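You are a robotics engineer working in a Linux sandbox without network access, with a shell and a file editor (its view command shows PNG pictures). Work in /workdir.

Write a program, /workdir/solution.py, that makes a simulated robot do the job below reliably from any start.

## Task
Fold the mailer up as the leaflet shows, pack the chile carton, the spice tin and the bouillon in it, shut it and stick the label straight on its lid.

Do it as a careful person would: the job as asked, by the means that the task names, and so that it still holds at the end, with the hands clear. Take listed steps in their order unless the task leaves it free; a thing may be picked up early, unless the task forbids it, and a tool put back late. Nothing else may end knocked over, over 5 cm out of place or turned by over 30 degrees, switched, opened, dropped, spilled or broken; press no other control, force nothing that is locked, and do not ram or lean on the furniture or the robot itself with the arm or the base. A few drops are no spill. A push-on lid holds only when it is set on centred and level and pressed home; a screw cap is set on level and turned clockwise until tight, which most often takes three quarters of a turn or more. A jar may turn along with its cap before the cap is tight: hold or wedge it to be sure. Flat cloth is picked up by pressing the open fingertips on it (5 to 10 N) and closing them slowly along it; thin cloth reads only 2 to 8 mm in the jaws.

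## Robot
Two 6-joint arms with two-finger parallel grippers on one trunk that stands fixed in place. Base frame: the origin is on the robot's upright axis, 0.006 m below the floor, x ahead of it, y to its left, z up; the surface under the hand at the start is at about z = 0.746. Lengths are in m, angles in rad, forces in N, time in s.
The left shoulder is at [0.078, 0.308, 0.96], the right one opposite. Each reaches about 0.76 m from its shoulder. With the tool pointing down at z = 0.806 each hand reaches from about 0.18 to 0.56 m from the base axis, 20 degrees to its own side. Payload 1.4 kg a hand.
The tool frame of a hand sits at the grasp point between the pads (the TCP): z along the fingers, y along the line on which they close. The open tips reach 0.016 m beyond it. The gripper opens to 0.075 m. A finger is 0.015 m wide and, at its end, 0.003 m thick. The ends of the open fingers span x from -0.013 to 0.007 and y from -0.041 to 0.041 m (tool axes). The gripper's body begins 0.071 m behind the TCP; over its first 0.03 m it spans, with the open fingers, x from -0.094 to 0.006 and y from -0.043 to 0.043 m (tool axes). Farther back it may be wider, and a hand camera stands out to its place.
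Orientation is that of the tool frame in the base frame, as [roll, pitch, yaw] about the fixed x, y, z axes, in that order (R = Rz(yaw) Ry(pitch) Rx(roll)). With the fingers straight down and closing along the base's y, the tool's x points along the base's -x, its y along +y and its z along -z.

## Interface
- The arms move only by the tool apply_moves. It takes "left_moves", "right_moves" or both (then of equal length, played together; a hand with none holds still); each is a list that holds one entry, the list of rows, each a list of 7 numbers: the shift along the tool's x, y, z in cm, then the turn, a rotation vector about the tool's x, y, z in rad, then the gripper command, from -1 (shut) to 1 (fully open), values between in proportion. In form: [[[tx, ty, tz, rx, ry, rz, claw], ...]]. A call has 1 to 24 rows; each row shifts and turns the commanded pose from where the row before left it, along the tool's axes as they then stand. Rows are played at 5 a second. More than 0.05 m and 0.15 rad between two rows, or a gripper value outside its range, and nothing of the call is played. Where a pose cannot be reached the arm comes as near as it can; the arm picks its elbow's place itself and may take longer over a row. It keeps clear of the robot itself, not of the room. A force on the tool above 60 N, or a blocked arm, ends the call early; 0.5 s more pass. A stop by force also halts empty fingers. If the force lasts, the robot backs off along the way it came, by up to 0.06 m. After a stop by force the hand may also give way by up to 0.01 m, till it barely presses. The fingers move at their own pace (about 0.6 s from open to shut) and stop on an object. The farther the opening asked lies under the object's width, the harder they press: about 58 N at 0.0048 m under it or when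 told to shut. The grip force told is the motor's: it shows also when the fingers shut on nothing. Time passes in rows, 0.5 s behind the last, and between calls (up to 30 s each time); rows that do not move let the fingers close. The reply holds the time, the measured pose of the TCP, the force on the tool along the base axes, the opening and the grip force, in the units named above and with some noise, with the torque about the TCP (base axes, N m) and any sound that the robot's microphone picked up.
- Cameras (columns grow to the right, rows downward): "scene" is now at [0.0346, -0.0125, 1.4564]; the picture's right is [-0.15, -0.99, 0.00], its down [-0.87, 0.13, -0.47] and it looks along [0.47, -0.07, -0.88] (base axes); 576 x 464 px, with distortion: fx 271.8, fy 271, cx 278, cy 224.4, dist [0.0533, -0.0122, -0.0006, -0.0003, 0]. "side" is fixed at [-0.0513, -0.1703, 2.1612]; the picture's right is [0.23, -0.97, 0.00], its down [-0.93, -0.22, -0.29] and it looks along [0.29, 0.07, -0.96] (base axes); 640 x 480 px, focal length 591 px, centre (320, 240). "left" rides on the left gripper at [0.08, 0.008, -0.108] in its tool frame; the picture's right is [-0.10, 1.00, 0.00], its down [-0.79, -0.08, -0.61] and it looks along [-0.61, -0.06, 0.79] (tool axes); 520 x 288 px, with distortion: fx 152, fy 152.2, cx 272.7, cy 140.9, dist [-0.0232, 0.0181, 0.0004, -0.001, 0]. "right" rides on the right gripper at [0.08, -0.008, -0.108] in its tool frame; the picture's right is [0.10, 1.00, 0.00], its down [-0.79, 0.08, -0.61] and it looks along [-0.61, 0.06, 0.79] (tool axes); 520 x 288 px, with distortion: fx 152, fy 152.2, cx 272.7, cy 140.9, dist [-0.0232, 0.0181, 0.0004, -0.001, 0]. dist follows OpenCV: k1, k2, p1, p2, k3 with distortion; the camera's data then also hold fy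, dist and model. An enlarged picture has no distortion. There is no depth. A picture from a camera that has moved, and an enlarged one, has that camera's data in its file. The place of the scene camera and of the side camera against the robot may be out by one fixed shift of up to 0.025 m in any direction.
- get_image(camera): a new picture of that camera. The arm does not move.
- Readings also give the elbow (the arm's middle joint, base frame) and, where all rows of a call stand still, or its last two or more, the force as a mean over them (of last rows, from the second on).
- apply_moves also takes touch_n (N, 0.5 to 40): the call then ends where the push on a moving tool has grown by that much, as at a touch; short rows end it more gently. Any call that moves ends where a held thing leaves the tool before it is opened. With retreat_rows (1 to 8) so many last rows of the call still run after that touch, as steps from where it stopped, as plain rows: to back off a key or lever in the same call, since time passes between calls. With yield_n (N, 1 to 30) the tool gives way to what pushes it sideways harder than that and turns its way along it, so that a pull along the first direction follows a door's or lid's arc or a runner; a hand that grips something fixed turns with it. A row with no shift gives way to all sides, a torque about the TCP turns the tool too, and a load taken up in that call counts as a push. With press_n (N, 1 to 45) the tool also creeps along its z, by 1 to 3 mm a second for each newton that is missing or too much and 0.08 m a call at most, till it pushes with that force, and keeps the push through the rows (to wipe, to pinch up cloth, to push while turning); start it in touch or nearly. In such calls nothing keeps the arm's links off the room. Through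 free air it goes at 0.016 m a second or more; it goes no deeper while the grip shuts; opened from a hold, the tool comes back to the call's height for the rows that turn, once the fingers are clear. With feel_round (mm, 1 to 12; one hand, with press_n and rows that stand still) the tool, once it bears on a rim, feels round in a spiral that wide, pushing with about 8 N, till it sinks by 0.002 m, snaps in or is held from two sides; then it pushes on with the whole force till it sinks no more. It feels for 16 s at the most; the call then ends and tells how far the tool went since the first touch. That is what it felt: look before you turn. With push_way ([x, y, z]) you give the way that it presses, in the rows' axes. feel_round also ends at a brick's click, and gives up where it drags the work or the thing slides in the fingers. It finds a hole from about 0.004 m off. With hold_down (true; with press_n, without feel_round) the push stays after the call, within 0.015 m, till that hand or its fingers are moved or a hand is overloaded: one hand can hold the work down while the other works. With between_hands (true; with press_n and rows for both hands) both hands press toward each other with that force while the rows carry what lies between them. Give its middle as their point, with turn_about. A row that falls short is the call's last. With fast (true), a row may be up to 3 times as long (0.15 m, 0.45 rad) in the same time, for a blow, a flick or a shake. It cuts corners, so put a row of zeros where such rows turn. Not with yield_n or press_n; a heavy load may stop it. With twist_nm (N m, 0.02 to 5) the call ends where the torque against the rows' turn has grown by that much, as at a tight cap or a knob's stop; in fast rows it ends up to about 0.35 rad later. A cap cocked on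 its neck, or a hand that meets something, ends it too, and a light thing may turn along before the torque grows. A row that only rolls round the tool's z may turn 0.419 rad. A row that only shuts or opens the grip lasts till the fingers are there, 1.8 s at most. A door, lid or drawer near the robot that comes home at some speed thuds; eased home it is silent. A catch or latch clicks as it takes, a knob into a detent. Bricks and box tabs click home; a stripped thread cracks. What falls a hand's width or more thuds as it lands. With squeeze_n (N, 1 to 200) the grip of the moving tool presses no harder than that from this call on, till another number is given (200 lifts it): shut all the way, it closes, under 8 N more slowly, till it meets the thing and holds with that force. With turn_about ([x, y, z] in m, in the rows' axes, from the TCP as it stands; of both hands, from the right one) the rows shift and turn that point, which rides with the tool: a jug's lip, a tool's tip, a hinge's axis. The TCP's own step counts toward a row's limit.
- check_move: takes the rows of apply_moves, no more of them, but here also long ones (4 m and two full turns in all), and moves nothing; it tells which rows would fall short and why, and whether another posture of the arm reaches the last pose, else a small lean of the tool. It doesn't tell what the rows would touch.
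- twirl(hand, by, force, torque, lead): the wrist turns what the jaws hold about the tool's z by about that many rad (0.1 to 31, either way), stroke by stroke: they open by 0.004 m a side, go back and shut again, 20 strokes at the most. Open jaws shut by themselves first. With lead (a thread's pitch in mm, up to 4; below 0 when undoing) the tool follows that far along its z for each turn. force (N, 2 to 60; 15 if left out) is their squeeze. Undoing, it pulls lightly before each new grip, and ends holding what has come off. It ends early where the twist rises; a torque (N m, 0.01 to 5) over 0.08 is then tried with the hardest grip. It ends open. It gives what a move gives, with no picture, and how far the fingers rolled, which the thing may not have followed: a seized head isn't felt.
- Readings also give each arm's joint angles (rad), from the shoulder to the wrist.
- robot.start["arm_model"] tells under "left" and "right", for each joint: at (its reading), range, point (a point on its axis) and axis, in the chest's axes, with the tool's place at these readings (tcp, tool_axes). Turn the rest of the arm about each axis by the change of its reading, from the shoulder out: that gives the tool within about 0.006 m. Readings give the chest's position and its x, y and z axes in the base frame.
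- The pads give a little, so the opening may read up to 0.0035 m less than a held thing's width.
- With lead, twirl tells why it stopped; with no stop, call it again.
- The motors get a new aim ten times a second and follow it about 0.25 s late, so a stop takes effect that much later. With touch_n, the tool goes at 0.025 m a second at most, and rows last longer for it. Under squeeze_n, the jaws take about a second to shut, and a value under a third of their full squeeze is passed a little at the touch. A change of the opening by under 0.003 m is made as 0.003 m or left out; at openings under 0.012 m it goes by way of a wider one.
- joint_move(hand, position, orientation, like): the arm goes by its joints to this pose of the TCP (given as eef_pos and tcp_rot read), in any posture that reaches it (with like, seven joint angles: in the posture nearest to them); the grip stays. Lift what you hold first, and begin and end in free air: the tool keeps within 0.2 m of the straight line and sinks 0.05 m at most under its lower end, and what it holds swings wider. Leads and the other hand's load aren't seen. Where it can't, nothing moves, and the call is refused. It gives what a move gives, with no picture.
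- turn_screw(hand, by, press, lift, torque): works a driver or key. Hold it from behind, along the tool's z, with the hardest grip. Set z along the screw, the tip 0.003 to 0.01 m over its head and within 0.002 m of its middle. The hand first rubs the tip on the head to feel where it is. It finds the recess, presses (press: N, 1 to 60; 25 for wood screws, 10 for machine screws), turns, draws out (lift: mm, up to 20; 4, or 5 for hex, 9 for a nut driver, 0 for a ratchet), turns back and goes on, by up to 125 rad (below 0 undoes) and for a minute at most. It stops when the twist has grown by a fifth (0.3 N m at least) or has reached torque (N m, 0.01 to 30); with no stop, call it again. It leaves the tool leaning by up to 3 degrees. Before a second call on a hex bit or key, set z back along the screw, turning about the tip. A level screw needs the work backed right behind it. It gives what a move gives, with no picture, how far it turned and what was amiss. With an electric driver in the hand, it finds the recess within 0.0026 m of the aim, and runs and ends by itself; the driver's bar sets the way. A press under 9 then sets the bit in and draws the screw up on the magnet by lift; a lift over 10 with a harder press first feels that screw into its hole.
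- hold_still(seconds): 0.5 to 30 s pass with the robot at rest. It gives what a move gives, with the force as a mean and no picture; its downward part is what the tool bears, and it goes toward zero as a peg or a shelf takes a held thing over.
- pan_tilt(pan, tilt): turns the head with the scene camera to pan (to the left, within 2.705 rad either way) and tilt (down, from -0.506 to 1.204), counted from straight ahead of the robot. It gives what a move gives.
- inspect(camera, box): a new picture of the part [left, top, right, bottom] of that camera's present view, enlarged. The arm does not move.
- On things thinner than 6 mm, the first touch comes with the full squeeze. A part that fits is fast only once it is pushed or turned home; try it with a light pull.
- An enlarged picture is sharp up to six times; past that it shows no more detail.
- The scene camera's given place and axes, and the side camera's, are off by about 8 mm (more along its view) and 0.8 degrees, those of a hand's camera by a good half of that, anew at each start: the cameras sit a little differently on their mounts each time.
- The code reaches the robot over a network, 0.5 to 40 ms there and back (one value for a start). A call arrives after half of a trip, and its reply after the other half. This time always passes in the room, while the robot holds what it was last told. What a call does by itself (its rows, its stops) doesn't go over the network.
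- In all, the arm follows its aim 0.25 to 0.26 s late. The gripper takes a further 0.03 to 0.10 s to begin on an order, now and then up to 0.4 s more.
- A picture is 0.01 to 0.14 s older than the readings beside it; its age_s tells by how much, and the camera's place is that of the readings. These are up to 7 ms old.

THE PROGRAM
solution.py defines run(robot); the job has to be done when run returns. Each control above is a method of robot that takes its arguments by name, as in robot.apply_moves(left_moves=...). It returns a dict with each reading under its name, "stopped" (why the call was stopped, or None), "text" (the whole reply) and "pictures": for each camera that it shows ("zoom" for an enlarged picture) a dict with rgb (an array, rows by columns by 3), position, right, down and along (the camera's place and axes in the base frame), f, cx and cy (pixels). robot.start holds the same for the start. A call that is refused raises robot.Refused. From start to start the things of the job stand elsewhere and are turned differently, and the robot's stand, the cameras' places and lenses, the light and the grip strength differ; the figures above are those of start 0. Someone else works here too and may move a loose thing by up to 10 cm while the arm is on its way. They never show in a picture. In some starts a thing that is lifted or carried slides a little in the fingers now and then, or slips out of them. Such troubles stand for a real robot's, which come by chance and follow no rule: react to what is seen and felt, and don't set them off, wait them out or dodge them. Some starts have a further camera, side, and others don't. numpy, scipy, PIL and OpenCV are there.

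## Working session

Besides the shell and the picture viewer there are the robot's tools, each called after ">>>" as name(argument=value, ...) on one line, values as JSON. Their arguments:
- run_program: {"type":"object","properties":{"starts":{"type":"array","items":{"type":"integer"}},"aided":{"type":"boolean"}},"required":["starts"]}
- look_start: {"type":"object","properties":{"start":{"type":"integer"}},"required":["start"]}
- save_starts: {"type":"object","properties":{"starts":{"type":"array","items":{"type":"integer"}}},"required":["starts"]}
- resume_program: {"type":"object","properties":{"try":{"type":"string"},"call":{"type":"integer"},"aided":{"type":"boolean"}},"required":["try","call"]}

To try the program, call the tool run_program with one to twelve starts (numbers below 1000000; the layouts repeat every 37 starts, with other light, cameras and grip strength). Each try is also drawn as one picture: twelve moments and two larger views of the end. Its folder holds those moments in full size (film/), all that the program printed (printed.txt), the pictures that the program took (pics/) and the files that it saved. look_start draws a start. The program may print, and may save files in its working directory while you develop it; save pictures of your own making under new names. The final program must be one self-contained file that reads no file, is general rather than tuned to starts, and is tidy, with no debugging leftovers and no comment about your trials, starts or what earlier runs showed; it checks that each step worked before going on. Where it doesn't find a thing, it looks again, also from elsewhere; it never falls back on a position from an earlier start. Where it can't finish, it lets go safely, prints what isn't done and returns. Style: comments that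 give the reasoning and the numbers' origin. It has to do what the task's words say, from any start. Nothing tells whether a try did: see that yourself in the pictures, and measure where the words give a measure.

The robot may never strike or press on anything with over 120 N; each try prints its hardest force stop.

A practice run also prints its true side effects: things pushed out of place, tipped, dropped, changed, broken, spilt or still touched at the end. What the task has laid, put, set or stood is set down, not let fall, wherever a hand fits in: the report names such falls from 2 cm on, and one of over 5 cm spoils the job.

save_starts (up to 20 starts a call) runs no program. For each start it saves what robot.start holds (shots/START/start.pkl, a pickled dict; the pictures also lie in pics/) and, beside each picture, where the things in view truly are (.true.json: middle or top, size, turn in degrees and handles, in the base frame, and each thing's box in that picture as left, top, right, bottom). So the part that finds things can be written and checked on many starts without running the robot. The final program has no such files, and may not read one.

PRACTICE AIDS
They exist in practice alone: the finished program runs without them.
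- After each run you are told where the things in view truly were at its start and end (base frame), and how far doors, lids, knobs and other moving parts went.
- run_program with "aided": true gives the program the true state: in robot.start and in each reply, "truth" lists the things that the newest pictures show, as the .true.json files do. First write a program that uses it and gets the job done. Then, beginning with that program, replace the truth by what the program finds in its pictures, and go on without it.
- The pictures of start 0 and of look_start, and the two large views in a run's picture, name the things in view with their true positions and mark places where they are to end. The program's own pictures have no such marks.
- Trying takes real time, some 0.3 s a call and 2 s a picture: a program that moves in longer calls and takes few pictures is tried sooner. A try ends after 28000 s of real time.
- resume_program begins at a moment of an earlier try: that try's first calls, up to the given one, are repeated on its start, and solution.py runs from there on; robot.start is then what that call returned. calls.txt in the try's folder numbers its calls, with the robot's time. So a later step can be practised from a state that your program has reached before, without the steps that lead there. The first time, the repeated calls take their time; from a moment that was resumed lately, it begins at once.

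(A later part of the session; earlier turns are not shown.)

>>> run_program(starts=[28,25,2,26,35,24,33,29,30,32,36,4], aided=true)

```text
start 28: the program ran to its end; ended at 1492 s after 694 calls; force stops 0; side effects: none; picture: runs/085_start28/film.png
truly, at the start (base frame, m): mailer middle [0.306, -0.034, 0.732], turned -51.0 degrees; chile carton middle [0.315, 0.368, 0.739], turned 85.0 degrees; mailer inside top [0.309, -0.031, 0.733], turned -51.0 degrees; spice tin middle [0.229, 0.258, 0.739], turned 162.0 degrees; bouillon middle [0.24, -0.261, 0.738], turned -97.0 degrees; label middle [0.425, -0.355, 0.806], turned -48.0 degrees; mailer left back ear middle [0.3, 0.128, 0.732], turned to 0.0 degrees (shut 90.0, open 0.0); mailer back wall middle [0.383, 0.028, 0.732], turned to -0.0 degrees (shut 90.0, open 0.0); mailer left outer wall middle [0.222, 0.071, 0.732], turned to 0.0 degrees (shut 90.0, open 0.0); mailer left lid wing middle [0.386, 0.179, 0.732], turned to 0.0 degrees (shut 90.0, open 0.0); mailer left wall top middle [0.2, 0.098, 0.732], turned to 0.0 degrees (shut 90.0, open 0.0); mailer left inner wall middle [0.178, 0.125, 0.732], turned to 0.0 degrees (shut 90.0, open 0.0); mailer lid middle [0.458, 0.088, 0.732], turned to 0.0 degrees (shut 90.0, open 0.0); mailer right front ear middle [0.312, -0.196, 0.732], turned to -0.0 degrees (shut 90.0, open 0.0); mailer left front ear middle [0.149, 0.007, 0.732], turned to -0.0 degrees (shut 90.0, open 0.0); mailer front wall middle [0.23, -0.095, 0.732], turned to 0.0 degrees (shut 90.0, open 0.0)
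truly, at the end (base frame, m): mailer middle [0.383, 0.014, 0.732], turned -73.0 degrees; chile carton middle [0.374, 0.07, 0.742], turned 14.0 degrees; mailer inside top [0.387, 0.015, 0.733], turned -73.0 degrees; spice tin middle [0.388, 0.02, 0.742], turned -164.0 degrees; bouillon middle [0.403, -0.042, 0.741], turned -170.0 degrees; label middle [0.392, -0.011, 0.795], turned -74.0 degrees; label feeder middle [0.449, -0.333, 0.768], turned -48.0 degrees; mailer left wall top middle [0.354, 0.11, 0.796], turned to 79.5 degrees (shut 90.0, open 0.0); mailer left outer wall middle [0.353, 0.113, 0.764], turned to 89.7 degrees (shut 90.0, open 0.0); mailer left back ear middle [0.388, 0.12, 0.762], turned to 89.6 degrees (shut 90.0, open 0.0); mailer left inner wall middle [0.355, 0.106, 0.765], turned to 99.7 degrees (shut 90.0, open 0.0); mailer left lid wing middle [0.356, 0.101, 0.769], turned to 93.5 degrees (shut 90.0, open 0.0); mailer left front ear middle [0.319, 0.099, 0.763], turned to 89.6 degrees (shut 90.0, open 0.0); mailer right front ear middle [0.376, -0.093, 0.763], turned to 89.6 degrees (shut 90.0, open 0.0); mailer right wall top middle [0.412, -0.082, 0.796], turned to 80.4 degrees (shut 90.0, open 0.0); mailer right outer wall middle [0.413, -0.085, 0.764], turned to 89.6 degrees (shut 90.0, open 0.0)
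truly, parts that move: mailer left back ear turns from 90 (shut) to 0 (open) degrees: 0 at the start, -16.1 to 154.5 on the way, 89.6 at the end; mailer back wall turns from 90 (shut) to 0 (open) degrees: -0 at the start, -0 to 143.2 on the way, 91.2 at the end; mailer left outer wall turns from 90 (shut) to 0 (open) degrees: 0 at the start, -0.3 to 90.4 on the way, 89.7 at the end; mailer left lid wing turns from 90 (shut) to 0 (open) degrees: 0 at the start, 0 to 156.2 on the way, 93.5 at the end; mailer left wall top turns from 90 (shut) to 0 (open) degrees: 0 at the start, 0 to 98.2 on the way, 79.5 at the end; mailer left inner wall turns from 90 (shut) to 0 (open) degrees: 0 at the start, 0 to 110.2 on the way, 99.7 at the end; mailer lid turns from 90 (shut) to 0 (open) degrees: 0 at the start, -12.3 to 90.9 on the way, 90.9 at the end; mailer right front ear turns from 90 (shut) to 0 (open) degrees: -0 at the start, -27.9 to 158.6 on the way, 89.6 at the end

start 25: the program ran to its end; ended at 443 s after 304 calls; force stops 0; side effects: none; picture: runs/085_start25/film.png
truly, at the start (base frame, m): mailer middle [0.301, 0.156, 0.737], turned -76.0 degrees; chile carton middle [0.51, 0.419, 0.744], turned 38.0 degrees; mailer inside top [0.305, 0.157, 0.738], turned -76.0 degrees; spice tin middle [0.313, 0.478, 0.744], turned 11.0 degrees; bouillon middle [0.412, -0.332, 0.743], turned -95.0 degrees; label middle [0.545, -0.155, 0.81], turned -40.0 degrees; mailer left outer wall middle [0.27, 0.287, 0.737], turned to 0.0 degrees (shut 90.0, open 0.0); mailer left wall top middle [0.262, 0.321, 0.737], turned to 0.0 degrees (shut 90.0, open 0.0); mailer left back ear middle [0.365, 0.305, 0.737], turned to 0.0 degrees (shut 90.0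, open 0.0); mailer left inner wall middle [0.254, 0.354, 0.737], turned to 0.0 degrees (shut 90.0, open 0.0); mailer left front ear middle [0.177, 0.259, 0.737], turned to -0.0 degrees (shut 90.0, open 0.0); mailer back wall middle [0.397, 0.179, 0.737], turned to -0.0 degrees (shut 90.0, open 0.0); mailer left lid wing middle [0.465, 0.314, 0.737], turned to 0.0 degrees (shut 90.0, open 0.0); mailer front wall middle [0.206, 0.133, 0.737], turned to 0.0 degrees (shut 90.0, open 0.0); mailer lid middle [0.491, 0.201, 0.737], turned to -0.0 degrees (shut 90.0, open 0.0); mailer right outer wall middle [0.333, 0.025, 0.737], turned to 0.0 degrees (shut 90.0, open 0.0)
truly, at the end (base frame, m): mailer middle [0.414, 0.161, 0.737], turned -88.0 degrees; chile carton middle [0.44, 0.563, 0.744], turned 35.0 degrees; mailer inside top [0.418, 0.162, 0.738], turned -88.0 degrees; spice tin middle [0.313, 0.478, 0.744], turned 11.0 degrees; bouillon middle [0.412, -0.332, 0.743], turned -95.0 degrees; label middle [0.545, -0.155, 0.81], turned -40.0 degrees; mailer left front ear middle [0.314, 0.288, 0.737], turned to 0.0 degrees (shut 90.0, open 0.0); mailer left inner wall middle [0.408, 0.365, 0.738], turned to 0.4 degrees (shut 90.0, open 0.0); mailer left wall top middle [0.409, 0.331, 0.737], turned to 0.6 degrees (shut 90.0, open 0.0); mailer left outer wall middle [0.41, 0.296, 0.737], turned to 0.1 degrees (shut 90.0, open 0.0); mailer front wall middle [0.317, 0.158, 0.737], turned to 0.1 degrees (shut 90.0, open 0.0); mailer left back ear middle [0.507, 0.294, 0.737], turned to 0.1 degrees (shut 90.0, open 0.0); mailer back wall middle [0.513, 0.165, 0.737], turned to 0.0 degrees (shut 90.0, open 0.0); mailer left lid wing middle [0.607, 0.283, 0.737], turned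 to 0.0 degrees (shut 90.0, open 0.0); mailer right front ear middle [0.322, 0.029, 0.737], turned to 0.0 degrees (shut 90.0, open 0.0); label feeder middle [0.566, -0.13, 0.773], turned -40.0 degrees
truly, parts that move: mailer left outer wall turns from 90 (shut) to 0 (open) degrees: 0 at the start, 0 to 2.1 on the way, 0.1 at the end; mailer left wall top turns from 90 (shut) to 0 (open) degrees: 0 at the start, 0 to 0.7 on the way, 0.6 at the end; mailer left back ear turns from 90 (shut) to 0 (open) degrees: 0 at the start, 0 to 0.1 on the way, 0.1 at the end; mailer left inner wall turns from 90 (shut) to 0 (open) degrees: 0 at the start, 0 to 0.5 on the way, 0.4 at the end; mailer left front ear turns from 90 (shut) to 0 (open) degrees: -0 at the start, -0 to -0 on the way, 0 at the end; mailer back wall turns from 90 (shut) to 0 (open) degrees: -0 at the start, -0 to -0 on the way, 0 at the end; mailer left lid wing turns from 90 (shut) to 0 (open) degrees: 0 at the start, 0 to 0 on the way, 0 at the end; mailer front wall turns from 90 (shut) to 0 (open) degrees: 0 at the start, 0 to 9.3 on the way, 0.1 at the end

start 2: the program ran to its end; ended at 1685 s after 906 calls; force stops 0; side effects: none; picture: runs/085_start2/film.png
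truly, at the start (base frame, m): mailer middle [0.295, 0.038, 0.735], turned -84.0 degrees; chile carton middle [0.447, 0.318, 0.742], turned 68.0 degrees; mailer inside top [0.299, 0.039, 0.736], turned -84.0 degrees; spice tin middle [0.385, 0.435, 0.742], turned -30.0 degrees; bouillon middle [0.219, -0.286, 0.741], turned -83.0 degrees; label middle [0.351, -0.324, 0.809], turned -75.0 degrees; mailer left wall top middle [0.278, 0.207, 0.735], turned to 0.0 degrees (shut 90.0, open 0.0); mailer left inner wall middle [0.275, 0.242, 0.735], turned to 0.0 degrees (shut 90.0, open 0.0); mailer left back ear middle [0.378, 0.177, 0.735], turned to 0.0 degrees (shut 90.0, open 0.0); mailer left outer wall middle [0.281, 0.173, 0.735], turned to 0.0 degrees (shut 90.0, open 0.0); mailer right front ear middle [0.212, -0.101, 0.735], turned to -0.0 degrees (shut 90.0, open 0.0); mailer right outer wall middle [0.309, -0.096, 0.735], turned to 0.0 degrees (shut 90.0, open 0.0); mailer right wall top middle [0.312, -0.131, 0.735], turned to 0.0 degrees (shut 90.0, open 0.0); mailer right inner wall middle [0.316, -0.165, 0.735], turned to 0.0 degrees (shut 90.0, open 0.0); mailer front wall middle [0.198, 0.029, 0.735], turned to 0.0 degrees (shut 90.0, open 0.0); mailer left front ear middle [0.186, 0.158, 0.735], turned to -0.0 degrees (shut 90.0, open 0.0)
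truly, at the end (base frame, m): mailer middle [0.421, 0.088, 0.735], turned -87.0 degrees; chile carton middle [0.42, 0.141, 0.745], turned -1.0 degrees; mailer inside top [0.425, 0.089, 0.736], turned -87.0 degrees; spice tin middle [0.424, 0.089, 0.745], turned 0.0 degrees; bouillon middle [0.427, 0.028, 0.744], turned -178.0 degrees; label middle [0.351, -0.324, 0.809], turned -75.0 degrees; label feeder middle [0.383, -0.316, 0.771], turned -75.0 degrees; mailer left lid wing middle [0.433, 0.182, 0.85], turned to 87.9 degrees (shut 90.0, open 0.0); mailer left wall top middle [0.416, 0.189, 0.799], turned to 80.0 degrees (shut 90.0, open 0.0); mailer left front ear middle [0.38, 0.187, 0.765], turned to 89.6 degrees (shut 90.0, open 0.0); mailer left outer wall middle [0.416, 0.192, 0.767], turned to 89.7 degrees (shut 90.0, open 0.0); mailer left inner wall middle [0.416, 0.185, 0.768], turned to 99.3 degrees (shut 90.0, open 0.0); mailer tuck flap middle [0.406, 0.088, 0.918], turned to 64.0 degrees (shut 90.0, open 0.0); mailer left back ear middle [0.452, 0.19, 0.765], turned to 89.6 degrees (shut 90.0, open 0.0); mailer lid middle [0.46, 0.091, 0.858], turned to 22.5 degrees (shut 90.0, open 0.0); mailer front wall middle [0.355, 0.085, 0.766], turned to 90.6 degrees (shut 90.0, open 0.0)
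truly, parts that move: mailer left wall top turns from 90 (shut) to 0 (open) degrees: 0 at the start, 0 to 99 on the way, 80 at the end; mailer left inner wall turns from 90 (shut) to 0 (open) degrees: 0 at the start, 0 to 109.4 on the way, 99.3 at the end; mailer left back ear turns from 90 (shut) to 0 (open) degrees: 0 at the start, -12.1 to 154.6 on the way, 89.6 at the end; mailer left outer wall turns from 90 (shut) to 0 (open) degrees: 0 at the start, -0.1 to 90.4 on the way, 89.7 at the end; mailer right front ear turns from 90 (shut) to 0 (open) degrees: -0 at the start, -17.2 to 157.1 on the way, 89.6 at the end; mailer right outer wall turns from 90 (shut) to 0 (open) degrees: 0 at the start, -0.4 to 90.4 on the way, 89.7 at the end; mailer right wall top turns from 90 (shut) to 0 (open) degrees: 0 at the start, 0 to 97.7 on the way, 79.6 at the end; mailer right inner wall turns from 90 (shut) to 0 (open) degrees: 0 at the start, 0 to 110 on the way, 99.7 at the end

start 26: the program ran to its end; ended at 1551 s after 780 calls; force stops 0; side effects: none; picture: runs/085_start26/film.png
truly, at the start (base frame, m): mailer middle [0.365, -0.021, 0.74], turned -47.0 degrees; chile carton middle [0.57, 0.318, 0.748], turned 170.0 degrees; mailer inside top [0.368, -0.019, 0.742], turned -47.0 degrees; spice tin middle [0.334, 0.288, 0.747], turned 146.0 degrees; bouillon middle [0.266, -0.206, 0.747], turned 60.0 degrees; label middle [0.242, -0.361, 0.814], turned -98.0 degrees; mailer left back ear middle [0.348, 0.14, 0.74], turned to 0.0 degrees (shut 90.0, open 0.0); mailer left lid wing middle [0.43, 0.197, 0.74], turned to 0.0 degrees (shut 90.0, open 0.0); mailer left outer wall middle [0.273, 0.078, 0.74], turned to 0.0 degrees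 (shut 90.0, open 0.0); mailer left wall top middle [0.25, 0.103, 0.74], turned to 0.0 degrees (shut 90.0, open 0.0); mailer left inner wall middle [0.226, 0.128, 0.74], turned to 0.0 degrees (shut 90.0, open 0.0); mailer back wall middle [0.437, 0.046, 0.74], turned to -0.0 degrees (shut 90.0, open 0.0); mailer lid middle [0.508, 0.111, 0.74], turned to 0.0 degrees (shut 90.0, open 0.0); mailer front wall middle [0.294, -0.088, 0.74], turned to 0.0 degrees (shut 90.0, open 0.0); mailer right front ear middle [0.383, -0.182, 0.74], turned to -0.0 degrees (shut 90.0, open 0.0); mailer left front ear middle [0.206, 0.008, 0.74], turned to -0.0 degrees (shut 90.0, open 0.0)
truly, at the end (base frame, m): mailer middle [0.388, 0.001, 0.74], turned -86.0 degrees; chile carton middle [0.391, 0.059, 0.751], turned -177.0 degrees; mailer inside top [0.392, 0.001, 0.742], turned -86.0 degrees; spice tin middle [0.39, 0.005, 0.75], turned -177.0 degrees; bouillon middle [0.393, -0.06, 0.75], turned 4.0 degrees; label middle [0.297, -0.369, 0.814], turned -97.0 degrees; label feeder middle [0.33, -0.373, 0.776], turned -97.0 degrees; mailer right wall top middle [0.396, -0.099, 0.804], turned to 81.5 degrees (shut 90.0, open 0.0); mailer right front ear middle [0.36, -0.102, 0.771], turned to 89.6 degrees (shut 90.0, open 0.0); mailer left wall top middle [0.381, 0.101, 0.804], turned to 80.2 degrees (shut 90.0, open 0.0); mailer right outer wall middle [0.396, -0.102, 0.772], turned to 89.6 degrees (shut 90.0, open 0.0); mailer right inner wall middle [0.396, -0.095, 0.773], turned to 97.7 degrees (shut 90.0, open 0.0); mailer right lid wing middle [0.396, -0.091, 0.777], turned to 89.1 degrees (shut 90.0, open 0.0); mailer left front ear middle [0.344, 0.098, 0.771], turned to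 89.6 degrees (shut 90.0, open 0.0); mailer left outer wall middle [0.38, 0.104, 0.772], turned to 89.6 degrees (shut 90.0, open 0.0); mailer left inner wall middle [0.381, 0.097, 0.773], turned to 99.1 degrees (shut 90.0, open 0.0)
truly, parts that move: mailer left back ear turns from 90 (shut) to 0 (open) degrees: 0 at the start, -8.4 to 154.5 on the way, 89.6 at the end; mailer left lid wing turns from 90 (shut) to 0 (open) degrees: 0 at the start, 0 to 153.7 on the way, 91 at the end; mailer left outer wall turns from 90 (shut) to 0 (open) degrees: 0 at the start, -0.4 to 90.4 on the way, 89.6 at the end; mailer left wall top turns from 90 (shut) to 0 (open) degrees: 0 at the start, 0 to 99.3 on the way, 80.2 at the end; mailer left inner wall turns from 90 (shut) to 0 (open) degrees: 0 at the start, 0 to 109.4 on the way, 99.1 at the end; mailer back wall turns from 90 (shut) to 0 (open) degrees: -0 at the start, -0 to 140.1 on the way, 90.6 at the end; mailer lid turns from 90 (shut) to 0 (open) degrees: 0 at the start, -12.7 to 91.5 on the way, 91.5 at the end; mailer front wall turns from 90 (shut) to 0 (open) degrees: 0 at the start, 0 to 144.8 on the way, 89.9 at the end

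start 35: the program ran to its end; ended at 1439 s after 698 calls; force stops 0; side effects: kit cubes broken; picture: runs/085_start35/film.png
truly, at the start (base frame, m): mailer middle [0.319, -0.077, 0.732], turned -129.0 degrees; chile carton middle [0.525, 0.228, 0.74], turned -115.0 degrees; mailer inside top [0.322, -0.079, 0.734], turned -129.0 degrees; spice tin middle [0.315, 0.189, 0.739], turned 25.0 degrees; bouillon middle [0.526, -0.418, 0.739], turned 47.0 degrees; label middle [0.338, -0.52, 0.806], turned -81.0 degrees; label feeder middle [0.371, -0.515, 0.768], turned -81.0 degrees; mailer front wall middle [0.243, -0.015, 0.732], turned to 0.0 degrees (shut 90.0, open 0.0); mailer left front ear middle [0.326, 0.085, 0.732], turned to -0.0 degrees (shut 90.0, open 0.0); mailer left outer wall middle [0.404, 0.028, 0.732], turned to 0.0 degrees (shut 90.0, open 0.0); mailer left wall top middle [0.426, 0.055, 0.732], turned to 0.0 degrees (shut 90.0, open 0.0); mailer left inner wall middle [0.448, 0.082, 0.732], turned to 0.0 degrees (shut 90.0, open 0.0); mailer right front ear middle [0.162, -0.117, 0.732], turned to -0.0 degrees (shut 90.0, open 0.0); mailer left back ear middle [0.476, -0.037, 0.732], turned to 0.0 degrees (shut 90.0, open 0.0); mailer back wall middle [0.395, -0.139, 0.732], turned to -0.0 degrees (shut 90.0, open 0.0); mailer right outer wall middle [0.234, -0.182, 0.732], turned to 0.0 degrees (shut 90.0, open 0.0)
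truly, at the end (base frame, m): mailer middle [0.38, -0.05, 0.732], turned -87.0 degrees; chile carton middle [0.392, 0.01, 0.743], turned 1.0 degrees; mailer inside top [0.384, -0.05, 0.734], turned -87.0 degrees; spice tin middle [0.398, -0.048, 0.742], turned 1.0 degrees; bouillon middle [0.392, -0.111, 0.742], turned 2.0 degrees; label middle [0.378, -0.078, 0.795], turned -88.0 degrees; label feeder middle [0.371, -0.515, 0.768], turned -81.0 degrees; mailer right wall top middle [0.385, -0.15, 0.796], turned to 80.6 degrees (shut 90.0, open 0.0); mailer right front ear middle [0.349, -0.152, 0.763], turned to 89.6 degrees (shut 90.0, open 0.0); mailer right outer wall middle [0.386, -0.154, 0.764], turned to 89.6 degrees (shut 90.0, open 0.0); mailer right inner wall middle [0.385, -0.147, 0.766], turned to 98.7 degrees (shut 90.0, open 0.0); mailer right lid wing middle [0.385, -0.14, 0.77], turned to 94.9 degrees (shut 90.0, open 0.0); mailer right back ear middle [0.421, -0.148, 0.762], turned to 89.6 degrees (shut 90.0, open 0.0); mailer lid middle [0.381, -0.05, 0.793], turned to 90.9 degrees (shut 90.0, open 0.0); mailer front wall middle [0.313, -0.054, 0.764], turned to 89.3 degrees (shut 90.0, open 0.0); mailer left wall top middle [0.375, 0.05, 0.796], turned to 79.9 degrees (shut 90.0, open 0.0)
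truly, parts that move: mailer front wall turns from 90 (shut) to 0 (open) degrees: 0 at the start, 0 to 142.6 on the way, 89.3 at the end; mailer left front ear turns from 90 (shut) to 0 (open) degrees: -0 at the start, -17.5 to 166.7 on the way, 89.6 at the end; mailer left outer wall turns from 90 (shut) to 0 (open) degrees: 0 at the start, 0 to 90.4 on the way, 89.6 at the end; mailer left wall top turns from 90 (shut) to 0 (open) degrees: 0 at the start, 0 to 99 on the way, 79.9 at the end; mailer left inner wall turns from 90 (shut) to 0 (open) degrees: 0 at the start, 0 to 109.4 on the way, 99.4 at the end; mailer right front ear turns from 90 (shut) to 0 (open) degrees: -0 at the start, -17.5 to 168.9 on the way, 89.6 at the end; mailer left back ear turns from 90 (shut) to 0 (open) degrees: 0 at the start, -14.2 to 155.6 on the way, 89.6 at the end; mailer back wall turns from 90 (shut) to 0 (open) degrees: -0 at the start, -0 to 103.5 on the way, 91.1 at the end

start 24: the program ran to its end; ended at 1474 s after 752 calls; force stops 0; side effects: none; picture: runs/085_start24/film.png
truly, at the start (base frame, m): mailer middle [0.389, -0.027, 0.743], turned -95.0 degrees; chile carton middle [0.572, 0.176, 0.75], turned -31.0 degrees; mailer inside top [0.393, -0.028, 0.744], turned -95.0 degrees; spice tin middle [0.264, 0.213, 0.75], turned 45.0 degrees; bouillon middle [0.379, -0.413, 0.749], turned 141.0 degrees; label middle [0.483, -0.47, 0.816], turned -101.0 degrees; mailer left front ear middle [0.304, 0.111, 0.743], turned to -0.0 degrees (shut 90.0, open 0.0); mailer right wall top middle [0.373, -0.197, 0.743], turned to 0.0 degrees (shut 90.0, open 0.0); mailer right inner wall middle [0.369, -0.231, 0.743], turned to 0.0 degrees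 (shut 90.0, open 0.0); mailer right outer wall middle [0.376, -0.162, 0.743], turned to 0.0 degrees (shut 90.0, open 0.0); mailer right front ear middle [0.28, -0.148, 0.743], turned to -0.0 degrees (shut 90.0, open 0.0); mailer left outer wall middle [0.401, 0.107, 0.743], turned to 0.0 degrees (shut 90.0, open 0.0); mailer left wall top middle [0.404, 0.142, 0.743], turned to 0.0 degrees (shut 90.0, open 0.0); mailer front wall middle [0.291, -0.018, 0.743], turned to 0.0 degrees (shut 90.0, open 0.0); mailer left inner wall middle [0.408, 0.176, 0.743], turned to 0.0 degrees (shut 90.0, open 0.0); mailer right back ear middle [0.473, -0.166, 0.743], turned to 0.0 degrees (shut 90.0, open 0.0)
truly, at the end (base frame, m): mailer middle [0.399, 0.008, 0.743], turned -86.0 degrees; chile carton middle [0.403, 0.064, 0.753], turned 2.0 degrees; mailer inside top [0.403, 0.008, 0.744], turned -86.0 degrees; spice tin middle [0.401, 0.01, 0.753], turned 1.0 degrees; bouillon middle [0.409, -0.048, 0.752], turned -177.0 degrees; label middle [0.404, -0.016, 0.805], turned -87.0 degrees; label feeder middle [0.515, -0.476, 0.779], turned -101.0 degrees; mailer right wall top middle [0.405, -0.092, 0.806], turned to 79.7 degrees (shut 90.0, open 0.0); mailer left wall top middle [0.392, 0.108, 0.806], turned to 80.8 degrees (shut 90.0, open 0.0); mailer right outer wall middle [0.405, -0.095, 0.774], turned to 89.7 degrees (shut 90.0, open 0.0); mailer right inner wall middle [0.405, -0.088, 0.776], turned to 99.5 degrees (shut 90.0, open 0.0); mailer right lid wing middle [0.404, -0.084, 0.78], turned to 89.6 degrees (shut 90.0, open 0.0); mailer left front ear middle [0.356, 0.106, 0.773], turned to 89.6 degrees (shut 90.0, open 0.0); mailer left outer wall middle [0.392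, 0.111, 0.774], turned to 89.6 degrees (shut 90.0, open 0.0); mailer right back ear middle [0.441, -0.09, 0.772], turned to 89.6 degrees (shut 90.0, open 0.0); mailer left inner wall middle [0.393, 0.104, 0.776], turned to 98.5 degrees (shut 90.0, open 0.0)
truly, parts that move: mailer left front ear turns from 90 (shut) to 0 (open) degrees: -0 at the start, -25 to 146.7 on the way, 89.6 at the end; mailer right wall top turns from 90 (shut) to 0 (open) degrees: 0 at the start, 0 to 95.8 on the way, 79.7 at the end; mailer right inner wall turns from 90 (shut) to 0 (open) degrees: 0 at the start, 0 to 110.4 on the way, 99.5 at the end; mailer right outer wall turns from 90 (shut) to 0 (open) degrees: 0 at the start, -0.1 to 90.5 on the way, 89.7 at the end; mailer right front ear turns from 90 (shut) to 0 (open) degrees: -0 at the start, -25 to 151.4 on the way, 89.6 at the end; mailer left outer wall turns from 90 (shut) to 0 (open) degrees: 0 at the start, 0 to 90.4 on the way, 89.6 at the end; mailer left wall top turns from 90 (shut) to 0 (open) degrees: 0 at the start, 0 to 99.4 on the way, 80.8 at the end; mailer front wall turns from 90 (shut) to 0 (open) degrees: 0 at the start, 0 to 145.4 on the way, 89.4 at the end

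start 33: the program ran to its end; ended at 1658 s after 825 calls; force stops 0; side effects: none; picture: runs/085_start33/film.png
truly, at the start (base frame, m): mailer middle [0.257, 0.107, 0.747], turned -87.0 degrees; chile carton middle [0.297, 0.568, 0.754], turned -107.0 degrees; mailer inside top [0.261, 0.107, 0.748], turned -87.0 degrees; spice tin middle [0.222, 0.402, 0.754], turned -86.0 degrees; bouillon middle [0.3, -0.209, 0.753], turned 1.0 degrees; label middle [0.448, -0.101, 0.821], turned -102.0 degrees; mailer right outer wall middle [0.263, -0.028, 0.747], turned to 0.0 degrees (shut 90.0, open 0.0); mailer right wall top middle [0.265, -0.063, 0.747], turned to 0.0 degrees (shut 90.0, open 0.0); mailer left inner wall middle [0.247, 0.311, 0.747], turned to 0.0 degrees (shut 90.0, open 0.0); mailer left wall top middle [0.249, 0.277, 0.747], turned to 0.0 degrees (shut 90.0, open 0.0); mailer left back ear middle [0.347, 0.241, 0.747], turned to 0.0 degrees (shut 90.0, open 0.0); mailer left outer wall middle [0.251, 0.242, 0.747], turned to 0.0 degrees (shut 90.0, open 0.0); mailer right back ear middle [0.36, -0.018, 0.747], turned to 0.0 degrees (shut 90.0, open 0.0); mailer right inner wall middle [0.267, -0.097, 0.747], turned to 0.0 degrees (shut 90.0, open 0.0); mailer right front ear middle [0.167, -0.027, 0.747], turned to -0.0 degrees (shut 90.0, open 0.0); mailer back wall middle [0.355, 0.112, 0.747], turned to -0.0 degrees (shut 90.0, open 0.0)
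truly, at the end (base frame, m): mailer middle [0.385, 0.139, 0.747], turned -87.0 degrees; chile carton middle [0.384, 0.198, 0.757], turned -178.0 degrees; mailer inside top [0.389, 0.139, 0.748], turned -87.0 degrees; spice tin middle [0.395, 0.138, 0.757], turned -180.0 degrees; bouillon middle [0.392, 0.081, 0.756], turned 3.0 degrees; label middle [0.385, 0.122, 0.809], turned -87.0 degrees; mailer left wall top middle [0.38, 0.239, 0.811], turned to 81.2 degrees (shut 90.0, open 0.0); mailer left front ear middle [0.343, 0.237, 0.778], turned to 89.6 degrees (shut 90.0, open 0.0); mailer left outer wall middle [0.38, 0.242, 0.779], turned to 89.6 degrees (shut 90.0, open 0.0); mailer left lid wing middle [0.38, 0.23, 0.784], turned to 92.7 degrees (shut 90.0, open 0.0); mailer left inner wall middle [0.38, 0.235, 0.78], turned to 98.0 degrees (shut 90.0, open 0.0); mailer left back ear middle [0.416, 0.241, 0.777], turned to 89.6 degrees (shut 90.0, open 0.0); mailer lid middle [0.385, 0.139, 0.808], turned to 90.9 degrees (shut 90.0, open 0.0); mailer front wall middle [0.318, 0.135, 0.778], turned to 89.2 degrees (shut 90.0, open 0.0); mailer tuck flap middle [0.321, 0.136, 0.777], turned to 88.7 degrees (shut 90.0, open 0.0); mailer back wall middle [0.451, 0.142, 0.779], turned to 91.2 degrees (shut 90.0, open 0.0)
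truly, parts that move: mailer right outer wall turns from 90 (shut) to 0 (open) degrees: 0 at the start, 0 to 90.4 on the way, 89.6 at the end; mailer right wall top turns from 90 (shut) to 0 (open) degrees: 0 at the start, 0 to 98.1 on the way, 80.4 at the end; mailer left inner wall turns from 90 (shut) to 0 (open) degrees: 0 at the start, 0 to 108.7 on the way, 98 at the end; mailer left wall top turns from 90 (shut) to 0 (open) degrees: 0 at the start, 0 to 98 on the way, 81.2 at the end; mailer left back ear turns from 90 (shut) to 0 (open) degrees: 0 at the start, -21.9 to 162.2 on the way, 89.6 at the end; mailer left outer wall turns from 90 (shut) to 0 (open) degrees: 0 at the start, -0.1 to 90.3 on the way, 89.6 at the end; mailer right back ear turns from 90 (shut) to 0 (open) degrees: 0 at the start, -21.9 to 154.2 on the way, 89.6 at the end; mailer right inner wall turns from 90 (shut) to 0 (open) degrees: 0 at the start, 0 to 111.1 on the way, 98.8 at the end

start 29: the program ran to its end; ended at 1447 s after 783 calls; force stops 0; side effects: none; picture: runs/085_start29/film.png
truly, at the start (base frame, m): mailer middle [0.34, 0.146, 0.749], turned -108.0 degrees; chile carton middle [0.553, 0.369, 0.757], turned 168.0 degrees; mailer inside top [0.344, 0.144, 0.751], turned -108.0 degrees; spice tin middle [0.208, 0.477, 0.756], turned 72.0 degrees; bouillon middle [0.277, -0.385, 0.756], turned 140.0 degrees; label middle [0.497, -0.288, 0.823], turned -67.0 degrees; mailer left front ear middle [0.287, 0.298, 0.749], turned to -0.0 degrees (shut 90.0, open 0.0); mailer left outer wall middle [0.381, 0.274, 0.749], turned to 0.0 degrees (shut 90.0, open 0.0); mailer front wall middle [0.247, 0.175, 0.749], turned to 0.0 degrees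 (shut 90.0, open 0.0); mailer left wall top middle [0.392, 0.308, 0.749], turned to 0.0 degrees (shut 90.0, open 0.0); mailer left inner wall middle [0.402, 0.34, 0.749], turned to 0.0 degrees (shut 90.0, open 0.0); mailer left back ear middle [0.472, 0.24, 0.749], turned to 0.0 degrees (shut 90.0, open 0.0); mailer back wall middle [0.434, 0.116, 0.749], turned to -0.0 degrees (shut 90.0, open 0.0); mailer right front ear middle [0.209, 0.051, 0.749], turned to -0.0 degrees (shut 90.0, open 0.0); label feeder middle [0.528, -0.275, 0.785], turned -67.0 degrees; mailer right outer wall middle [0.3, 0.017, 0.749], turned to 0.0 degrees (shut 90.0, open 0.0)
truly, at the end (base frame, m): mailer middle [0.393, 0.012, 0.749], turned -88.0 degrees; chile carton middle [0.401, 0.074, 0.76], turned -178.0 degrees; mailer inside top [0.397, 0.013, 0.751], turned -88.0 degrees; spice tin middle [0.401, 0.015, 0.759], turned 2.0 degrees; label middle [0.394, -0.021, 0.812], turned -88.0 degrees; label feeder middle [0.528, -0.275, 0.785], turned -67.0 degrees; mailer left wall top middle [0.389, 0.112, 0.813], turned to 80.0 degrees (shut 90.0, open 0.0); mailer left front ear middle [0.352, 0.111, 0.78], turned to 89.6 degrees (shut 90.0, open 0.0); mailer right wall top middle [0.397, -0.088, 0.813], turned to 81.5 degrees (shut 90.0, open 0.0); mailer left outer wall middle [0.388, 0.116, 0.781], turned to 89.6 degrees (shut 90.0, open 0.0); mailer left inner wall middle [0.389, 0.109, 0.782], turned to 99.3 degrees (shut 90.0, open 0.0); mailer left lid wing middle [0.389, 0.104, 0.786], turned to 90.6 degrees (shut 90.0, open 0.0); mailer right front ear middle [0.36, -0.089, 0.78], turned to 89.6 degrees (shut 90.0, open 0.0); mailer right outer wall middle [0.397, -0.091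, 0.781], turned to 89.6 degrees (shut 90.0, open 0.0); mailer left back ear middle [0.425, 0.114, 0.779], turned to 89.6 degrees (shut 90.0, open 0.0); mailer right inner wall middle [0.397, -0.084, 0.782], turned to 97.7 degrees (shut 90.0, open 0.0)
truly, parts that move: mailer left front ear turns from 90 (shut) to 0 (open) degrees: -0 at the start, -25.9 to 166.9 on the way, 89.6 at the end; mailer left outer wall turns from 90 (shut) to 0 (open) degrees: 0 at the start, -0.2 to 90.4 on the way, 89.6 at the end; mailer front wall turns from 90 (shut) to 0 (open) degrees: 0 at the start, 0 to 145.7 on the way, 89.4 at the end; mailer left wall top turns from 90 (shut) to 0 (open) degrees: 0 at the start, 0 to 98.2 on the way, 80 at the end; mailer left inner wall turns from 90 (shut) to 0 (open) degrees: 0 at the start, 0 to 110 on the way, 99.3 at the end; mailer left back ear turns from 90 (shut) to 0 (open) degrees: 0 at the start, -10.8 to 156.5 on the way, 89.6 at the end; mailer back wall turns from 90 (shut) to 0 (open) degrees: -0 at the start, -0 to 141.1 on the way, 91 at the end; mailer right front ear turns from 90 (shut) to 0 (open) degrees: -0 at the start, -25.9 to 158.5 on the way, 89.6 at the end

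start 30: the program ran to its end; ended at 1351 s after 711 calls; force stops 0; side effects: none; picture: runs/085_start30/film.png
truly, at the start (base frame, m): mailer middle [0.343, -0.086, 0.751], turned -83.0 degrees; chile carton middle [0.468, 0.16, 0.759], turned 95.0 degrees; mailer inside top [0.347, -0.086, 0.753], turned -83.0 degrees; spice tin middle [0.482, 0.327, 0.758], turned 149.0 degrees; bouillon middle [0.253, -0.402, 0.758], turned -151.0 degrees; label middle [0.43, -0.412, 0.825], turned -102.0 degrees; mailer left front ear middle [0.231, 0.03, 0.751], turned to -0.0 degrees (shut 90.0, open 0.0); mailer left outer wall middle [0.326, 0.048, 0.751], turned to 0.0 degrees (shut 90.0, open 0.0); mailer left wall top middle [0.321, 0.082, 0.751], turned to 0.0 degrees (shut 90.0, open 0.0); mailer left inner wall middle [0.317, 0.116, 0.751], turned to 0.0 degrees (shut 90.0, open 0.0); mailer right wall top middle [0.365, -0.254, 0.751], turned to 0.0 degrees (shut 90.0, open 0.0); mailer right outer wall middle [0.361, -0.22, 0.751], turned to 0.0 degrees (shut 90.0, open 0.0); mailer front wall middle [0.246, -0.099, 0.751], turned to 0.0 degrees (shut 90.0, open 0.0); mailer right inner wall middle [0.37, -0.288, 0.751], turned to 0.0 degrees (shut 90.0, open 0.0); mailer right front ear middle [0.264, -0.227, 0.751], turned to -0.0 degrees (shut 90.0, open 0.0); mailer left back ear middle [0.422, 0.055, 0.751], turned to 0.0 degrees (shut 90.0, open 0.0)
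truly, at the end (base frame, m): mailer middle [0.395, 0.005, 0.751], turned -88.0 degrees; chile carton middle [0.395, 0.063, 0.762], turned -177.0 degrees; mailer inside top [0.399, 0.005, 0.753], turned -88.0 degrees; spice tin middle [0.409, 0.005, 0.761], turned -179.0 degrees; bouillon middle [0.401, -0.052, 0.761], turned -178.0 degrees; label middle [0.401, -0.023, 0.814], turned -88.0 degrees; label feeder middle [0.462, -0.419, 0.787], turned -102.0 degrees; mailer left wall top middle [0.392, 0.105, 0.815], turned to 80.1 degrees (shut 90.0, open 0.0); mailer left front ear middle [0.355, 0.104, 0.782], turned to 89.6 degrees (shut 90.0, open 0.0); mailer left outer wall middle [0.392, 0.108, 0.783], turned to 89.6 degrees (shut 90.0, open 0.0); mailer right wall top middle [0.399, -0.095, 0.815], turned to 79.9 degrees (shut 90.0, open 0.0); mailer left inner wall middle [0.392, 0.101, 0.784], turned to 99.1 degrees (shut 90.0, open 0.0); mailer left lid wing middle [0.392, 0.097, 0.788], turned to 89.1 degrees (shut 90.0, open 0.0); mailer right front ear middle [0.362, -0.096, 0.782], turned to 89.6 degrees (shut 90.0, open 0.0); mailer left back ear middle [0.428, 0.106, 0.781], turned to 89.6 degrees (shut 90.0, open 0.0); mailer right outer wall middle [0.399, -0.099, 0.783], turned to 89.6 degrees (shut 90.0, open 0.0)
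truly, parts that move: mailer left front ear turns from 90 (shut) to 0 (open) degrees: -0 at the start, -20.6 to 159.2 on the way, 89.6 at the end; mailer left outer wall turns from 90 (shut) to 0 (open) degrees: 0 at the start, -0.1 to 90.4 on the way, 89.6 at the end; mailer left wall top turns from 90 (shut) to 0 (open) degrees: 0 at the start, 0 to 98.1 on the way, 80.1 at the end; mailer left inner wall turns from 90 (shut) to 0 (open) degrees: 0 at the start, 0 to 110 on the way, 99.1 at the end; mailer right wall top turns from 90 (shut) to 0 (open) degrees: 0 at the start, 0 to 97.5 on the way, 79.9 at the end; mailer right outer wall turns from 90 (shut) to 0 (open) degrees: 0 at the start, -0.1 to 90.4 on the way, 89.6 at the end; mailer front wall turns from 90 (shut) to 0 (open) degrees: 0 at the start, 0 to 143.8 on the way, 89.8 at the end; mailer right inner wall turns from 90 (shut) to 0 (open) degrees: 0 at the start, 0 to 109.3 on the way, 99.4 at the end

start 32: the program ran to its end; ended at 1406 s after 711 calls; force stops 0; side effects: none; picture: runs/085_start32/film.png
truly, at the start (base frame, m): mailer middle [0.235, -0.034, 0.747], turned -110.0 degrees; chile carton middle [0.634, 0.126, 0.755], turned -86.0 degrees; mailer inside top [0.239, -0.035, 0.749], turned -110.0 degrees; spice tin middle [0.347, 0.286, 0.754], turned 87.0 degrees; bouillon middle [0.218, -0.401, 0.754], turned -75.0 degrees; label middle [0.335, -0.434, 0.821], turned -117.0 degrees; mailer left outer wall middle [0.28, 0.094, 0.747], turned to 0.0 degrees (shut 90.0, open 0.0); mailer left back ear middle [0.37, 0.056, 0.747], turned to 0.0 degrees (shut 90.0, open 0.0); mailer left wall top middle [0.292, 0.126, 0.747], turned to 0.0 degrees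 (shut 90.0, open 0.0); mailer left inner wall middle [0.304, 0.159, 0.747], turned to 0.0 degrees (shut 90.0, open 0.0); mailer left front ear middle [0.188, 0.121, 0.747], turned to -0.0 degrees (shut 90.0, open 0.0); mailer back wall middle [0.327, -0.067, 0.747], turned to -0.0 degrees (shut 90.0, open 0.0); mailer left lid wing middle [0.458, 0.009, 0.747], turned to 0.0 degrees (shut 90.0, open 0.0); mailer right back ear middle [0.282, -0.188, 0.747], turned to 0.0 degrees (shut 90.0, open 0.0); mailer right outer wall middle [0.189, -0.161, 0.747], turned to 0.0 degrees (shut 90.0, open 0.0); mailer front wall middle [0.143, -0.001, 0.747], turned to 0.0 degrees (shut 90.0, open 0.0)
truly, at the end (base frame, m): mailer middle [0.365, 0.021, 0.747], turned -90.0 degrees; chile carton middle [0.372, 0.084, 0.758], turned -1.0 degrees; mailer inside top [0.369, 0.021, 0.749], turned -90.0 degrees; spice tin middle [0.38, 0.025, 0.757], turned 179.0 degrees; bouillon middle [0.376, -0.038, 0.757], turned 2.0 degrees; label middle [0.37, -0.002, 0.81], turned -91.0 degrees; label feeder middle [0.364, -0.449, 0.783], turned -117.0 degrees; mailer left wall top middle [0.366, 0.121, 0.811], turned to 80.1 degrees (shut 90.0, open 0.0); mailer left front ear middle [0.329, 0.121, 0.778], turned to 89.6 degrees (shut 90.0, open 0.0); mailer left outer wall middle [0.366, 0.124, 0.779], turned to 89.6 degrees (shut 90.0, open 0.0); mailer left inner wall middle [0.366, 0.117, 0.781], turned to 99.1 degrees (shut 90.0, open 0.0); mailer right wall top middle [0.365, -0.08, 0.811], turned to 79.8 degrees (shut 90.0, open 0.0); mailer left lid wing middle [0.366, 0.112, 0.785], turned to 90.5 degrees (shut 90.0, open 0.0); mailer left back ear middle [0.402, 0.12, 0.777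], turned to 89.6 degrees (shut 90.0, open 0.0); mailer right front ear middle [0.328, -0.079, 0.778], turned to 89.6 degrees (shut 90.0, open 0.0); mailer right outer wall middle [0.364, -0.083, 0.779], turned to 89.7 degrees (shut 90.0, open 0.0)
truly, parts that move: mailer left outer wall turns from 90 (shut) to 0 (open) degrees: 0 at the start, -0.4 to 90.4 on the way, 89.6 at the end; mailer left back ear turns from 90 (shut) to 0 (open) degrees: 0 at the start, -14.5 to 157.1 on the way, 89.6 at the end; mailer left wall top turns from 90 (shut) to 0 (open) degrees: 0 at the start, 0 to 99.2 on the way, 80.1 at the end; mailer left inner wall turns from 90 (shut) to 0 (open) degrees: 0 at the start, 0 to 108.9 on the way, 99.1 at the end; mailer left front ear turns from 90 (shut) to 0 (open) degrees: -0 at the start, -25.1 to 164.9 on the way, 89.6 at the end; mailer back wall turns from 90 (shut) to 0 (open) degrees: -0 at the start, -0 to 142.9 on the way, 90.8 at the end; mailer left lid wing turns from 90 (shut) to 0 (open) degrees: 0 at the start, 0 to 153.5 on the way, 90.5 at the end; mailer right back ear turns from 90 (shut) to 0 (open) degrees: 0 at the start, -14.5 to 151.8 on the way, 89.6 at the end

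start 36: the program ran to its end; ended at 1396 s after 673 calls; force stops 0; side effects: none; picture: runs/085_start36/film.png
truly, at the start (base frame, m): mailer middle [0.363, 0.06, 0.742], turned -86.0 degrees; chile carton middle [0.309, 0.491, 0.75], turned 40.0 degrees; mailer inside top [0.367, 0.06, 0.744], turned -86.0 degrees; spice tin middle [0.334, 0.353, 0.749], turned -178.0 degrees; bouillon middle [0.344, -0.307, 0.749], turned -44.0 degrees; label middle [0.478, -0.368, 0.816], turned -69.0 degrees; mailer left outer wall middle [0.353, 0.194, 0.742], turned to 0.0 degrees (shut 90.0, open 0.0); mailer left wall top middle [0.351, 0.229, 0.742], turned to 0.0 degrees (shut 90.0, open 0.0); mailer left inner wall middle [0.348, 0.263, 0.742], turned to 0.0 degrees (shut 90.0, open 0.0); mailer left front ear middle [0.257, 0.182, 0.742], turned to -0.0 degrees (shut 90.0, open 0.0); mailer left back ear middle [0.45, 0.196, 0.742], turned to 0.0 degrees (shut 90.0, open 0.0); mailer right front ear middle [0.276, -0.077, 0.742], turned to -0.0 degrees (shut 90.0, open 0.0); mailer front wall middle [0.266, 0.052, 0.742], turned to 0.0 degrees (shut 90.0, open 0.0); mailer back wall middle [0.461, 0.067, 0.742], turned to -0.0 degrees (shut 90.0, open 0.0); mailer right wall top middle [0.376, -0.11, 0.742], turned to 0.0 degrees (shut 90.0, open 0.0); mailer right outer wall middle [0.373, -0.075, 0.742], turned to 0.0 degrees (shut 90.0, open 0.0)
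truly, at the end (base frame, m): mailer middle [0.402, 0.02, 0.742], turned -87.0 degrees; chile carton middle [0.405, 0.079, 0.753], turned 2.0 degrees; mailer inside top [0.406, 0.02, 0.744], turned -87.0 degrees; spice tin middle [0.418, 0.02, 0.752], turned -180.0 degrees; bouillon middle [0.408, -0.038, 0.752], turned 3.0 degrees; label middle [0.405, -0.005, 0.805], turned -88.0 degrees; label feeder middle [0.509, -0.357, 0.778], turned -69.0 degrees; mailer left wall top middle [0.398, 0.12, 0.806], turned to 80.1 degrees (shut 90.0, open 0.0); mailer left front ear middle [0.361, 0.118, 0.773], turned to 89.6 degrees (shut 90.0, open 0.0); mailer left outer wall middle [0.398, 0.123, 0.774], turned to 89.6 degrees (shut 90.0, open 0.0); mailer right wall top middle [0.407, -0.08, 0.806], turned to 82.4 degrees (shut 90.0, open 0.0); mailer left inner wall middle [0.398, 0.116, 0.775], turned to 99.2 degrees (shut 90.0, open 0.0); mailer left lid wing middle [0.398, 0.112, 0.779], turned to 89.8 degrees (shut 90.0, open 0.0); mailer right front ear middle [0.37, -0.082, 0.773], turned to 89.6 degrees (shut 90.0, open 0.0); mailer left back ear middle [0.434, 0.122, 0.772], turned to 89.6 degrees (shut 90.0, open 0.0); mailer right outer wall middle [0.407, -0.083, 0.774], turned to 89.6 degrees (shut 90.0, open 0.0)
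truly, parts that move: mailer left outer wall turns from 90 (shut) to 0 (open) degrees: 0 at the start, -0.2 to 90.4 on the way, 89.6 at the end; mailer left wall top turns from 90 (shut) to 0 (open) degrees: 0 at the start, 0 to 98.3 on the way, 80.1 at the end; mailer left inner wall turns from 90 (shut) to 0 (open) degrees: 0 at the start, 0 to 111.6 on the way, 99.2 at the end; mailer left front ear turns from 90 (shut) to 0 (open) degrees: -0 at the start, -22.2 to 167.7 on the way, 89.6 at the end; mailer left back ear turns from 90 (shut) to 0 (open) degrees: 0 at the start, -27.8 to 155.3 on the way, 89.6 at the end; mailer right front ear turns from 90 (shut) to 0 (open) degrees: -0 at the start, -22.2 to 158.5 on the way, 89.6 at the end; mailer front wall turns from 90 (shut) to 0 (open) degrees: 0 at the start, 0 to 144.4 on the way, 89.3 at the end; mailer back wall turns from 90 (shut) to 0 (open) degrees: -0 at the start, -0 to 91.2 on the way, 91 at the end

start 4: the program ran to its end; ended at 1103 s after 599 calls; force stops 0; side effects: kit cubes broken; picture: runs/085_start4/film.png
truly, at the start (base frame, m): mailer middle [0.448, -0.158, 0.737], turned -106.0 degrees; chile carton middle [0.517, 0.203, 0.744], turned -83.0 degrees; mailer inside top [0.452, -0.159, 0.738], turned -106.0 degrees; spice tin middle [0.409, 0.162, 0.744], turned -115.0 degrees; bouillon middle [0.311, -0.468, 0.743], turned -2.0 degrees; label middle [0.435, -0.486, 0.81], turned -89.0 degrees; mailer left front ear middle [0.391, -0.006, 0.737], turned to -0.0 degrees (shut 90.0, open 0.0); mailer front wall middle [0.354, -0.131, 0.737], turned to 0.0 degrees (shut 90.0, open 0.0); mailer right front ear middle [0.32, -0.256, 0.737], turned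 to -0.0 degrees (shut 90.0, open 0.0); mailer right inner wall middle [0.392, -0.354, 0.737], turned to 0.0 degrees (shut 90.0, open 0.0); mailer right wall top middle [0.402, -0.321, 0.737], turned to 0.0 degrees (shut 90.0, open 0.0); mailer right outer wall middle [0.411, -0.287, 0.737], turned to 0.0 degrees (shut 90.0, open 0.0); mailer left outer wall middle [0.485, -0.028, 0.737], turned to 0.0 degrees (shut 90.0, open 0.0); mailer left wall top middle [0.495, 0.006, 0.737], turned to 0.0 degrees (shut 90.0, open 0.0); mailer left inner wall middle [0.504, 0.039, 0.737], turned to 0.0 degrees (shut 90.0, open 0.0); label feeder middle [0.468, -0.485, 0.773], turned -89.0 degrees
truly, at the end (base frame, m): mailer middle [0.407, -0.006, 0.737], turned -89.0 degrees; chile carton middle [0.412, 0.051, 0.747], turned -180.0 degrees; mailer inside top [0.411, -0.006, 0.738], turned -89.0 degrees; spice tin middle [0.409, -0.008, 0.747], turned 0.0 degrees; bouillon middle [0.303, -0.375, 0.743], turned -53.0 degrees; label middle [0.435, -0.486, 0.81], turned -89.0 degrees; label feeder middle [0.468, -0.485, 0.773], turned -89.0 degrees; mailer left lid wing middle [0.473, 0.11, 0.866], turned to 1.3 degrees (shut 90.0, open 0.0); mailer left wall top middle [0.406, 0.094, 0.8], turned to 79.6 degrees (shut 90.0, open 0.0); mailer right lid wing middle [0.476, -0.121, 0.866], turned to 0.6 degrees (shut 90.0, open 0.0); mailer right wall top middle [0.409, -0.106, 0.8], turned to 81.7 degrees (shut 90.0, open 0.0); mailer left front ear middle [0.37, 0.093, 0.767], turned to 89.6 degrees (shut 90.0, open 0.0); mailer right front ear middle [0.372, -0.107, 0.767], turned to 89.6 degrees (shut 90.0, open 0.0); mailer left outer wall middle [0.406, 0.097, 0.768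], turned to 89.6 degrees (shut 90.0, open 0.0); mailer right outer wall middle [0.409, -0.11, 0.768], turned to 89.6 degrees (shut 90.0, open 0.0); mailer left inner wall middle [0.406, 0.09, 0.77], turned to 99.6 degrees (shut 90.0, open 0.0)
truly, parts that move: mailer left front ear turns from 90 (shut) to 0 (open) degrees: -0 at the start, -27.9 to 159.6 on the way, 89.6 at the end; mailer front wall turns from 90 (shut) to 0 (open) degrees: 0 at the start, 0 to 146.8 on the way, 90.1 at the end; mailer right front ear turns from 90 (shut) to 0 (open) degrees: -0 at the start, -27.9 to 162.2 on the way, 89.6 at the end; mailer right inner wall turns from 90 (shut) to 0 (open) degrees: 0 at the start, 0 to 109.3 on the way, 97.6 at the end; mailer right wall top turns from 90 (shut) to 0 (open) degrees: 0 at the start, 0 to 98 on the way, 81.7 at the end; mailer right outer wall turns from 90 (shut) to 0 (open) degrees: 0 at the start, -0.1 to 90.5 on the way, 89.6 at the end; mailer left outer wall turns from 90 (shut) to 0 (open) degrees: 0 at the start, -0.3 to 90.4 on the way, 89.6 at the end; mailer left wall top turns from 90 (shut) to 0 (open) degrees: 0 at the start, -0.1 to 98.3 on the way, 79.6 at the end
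```

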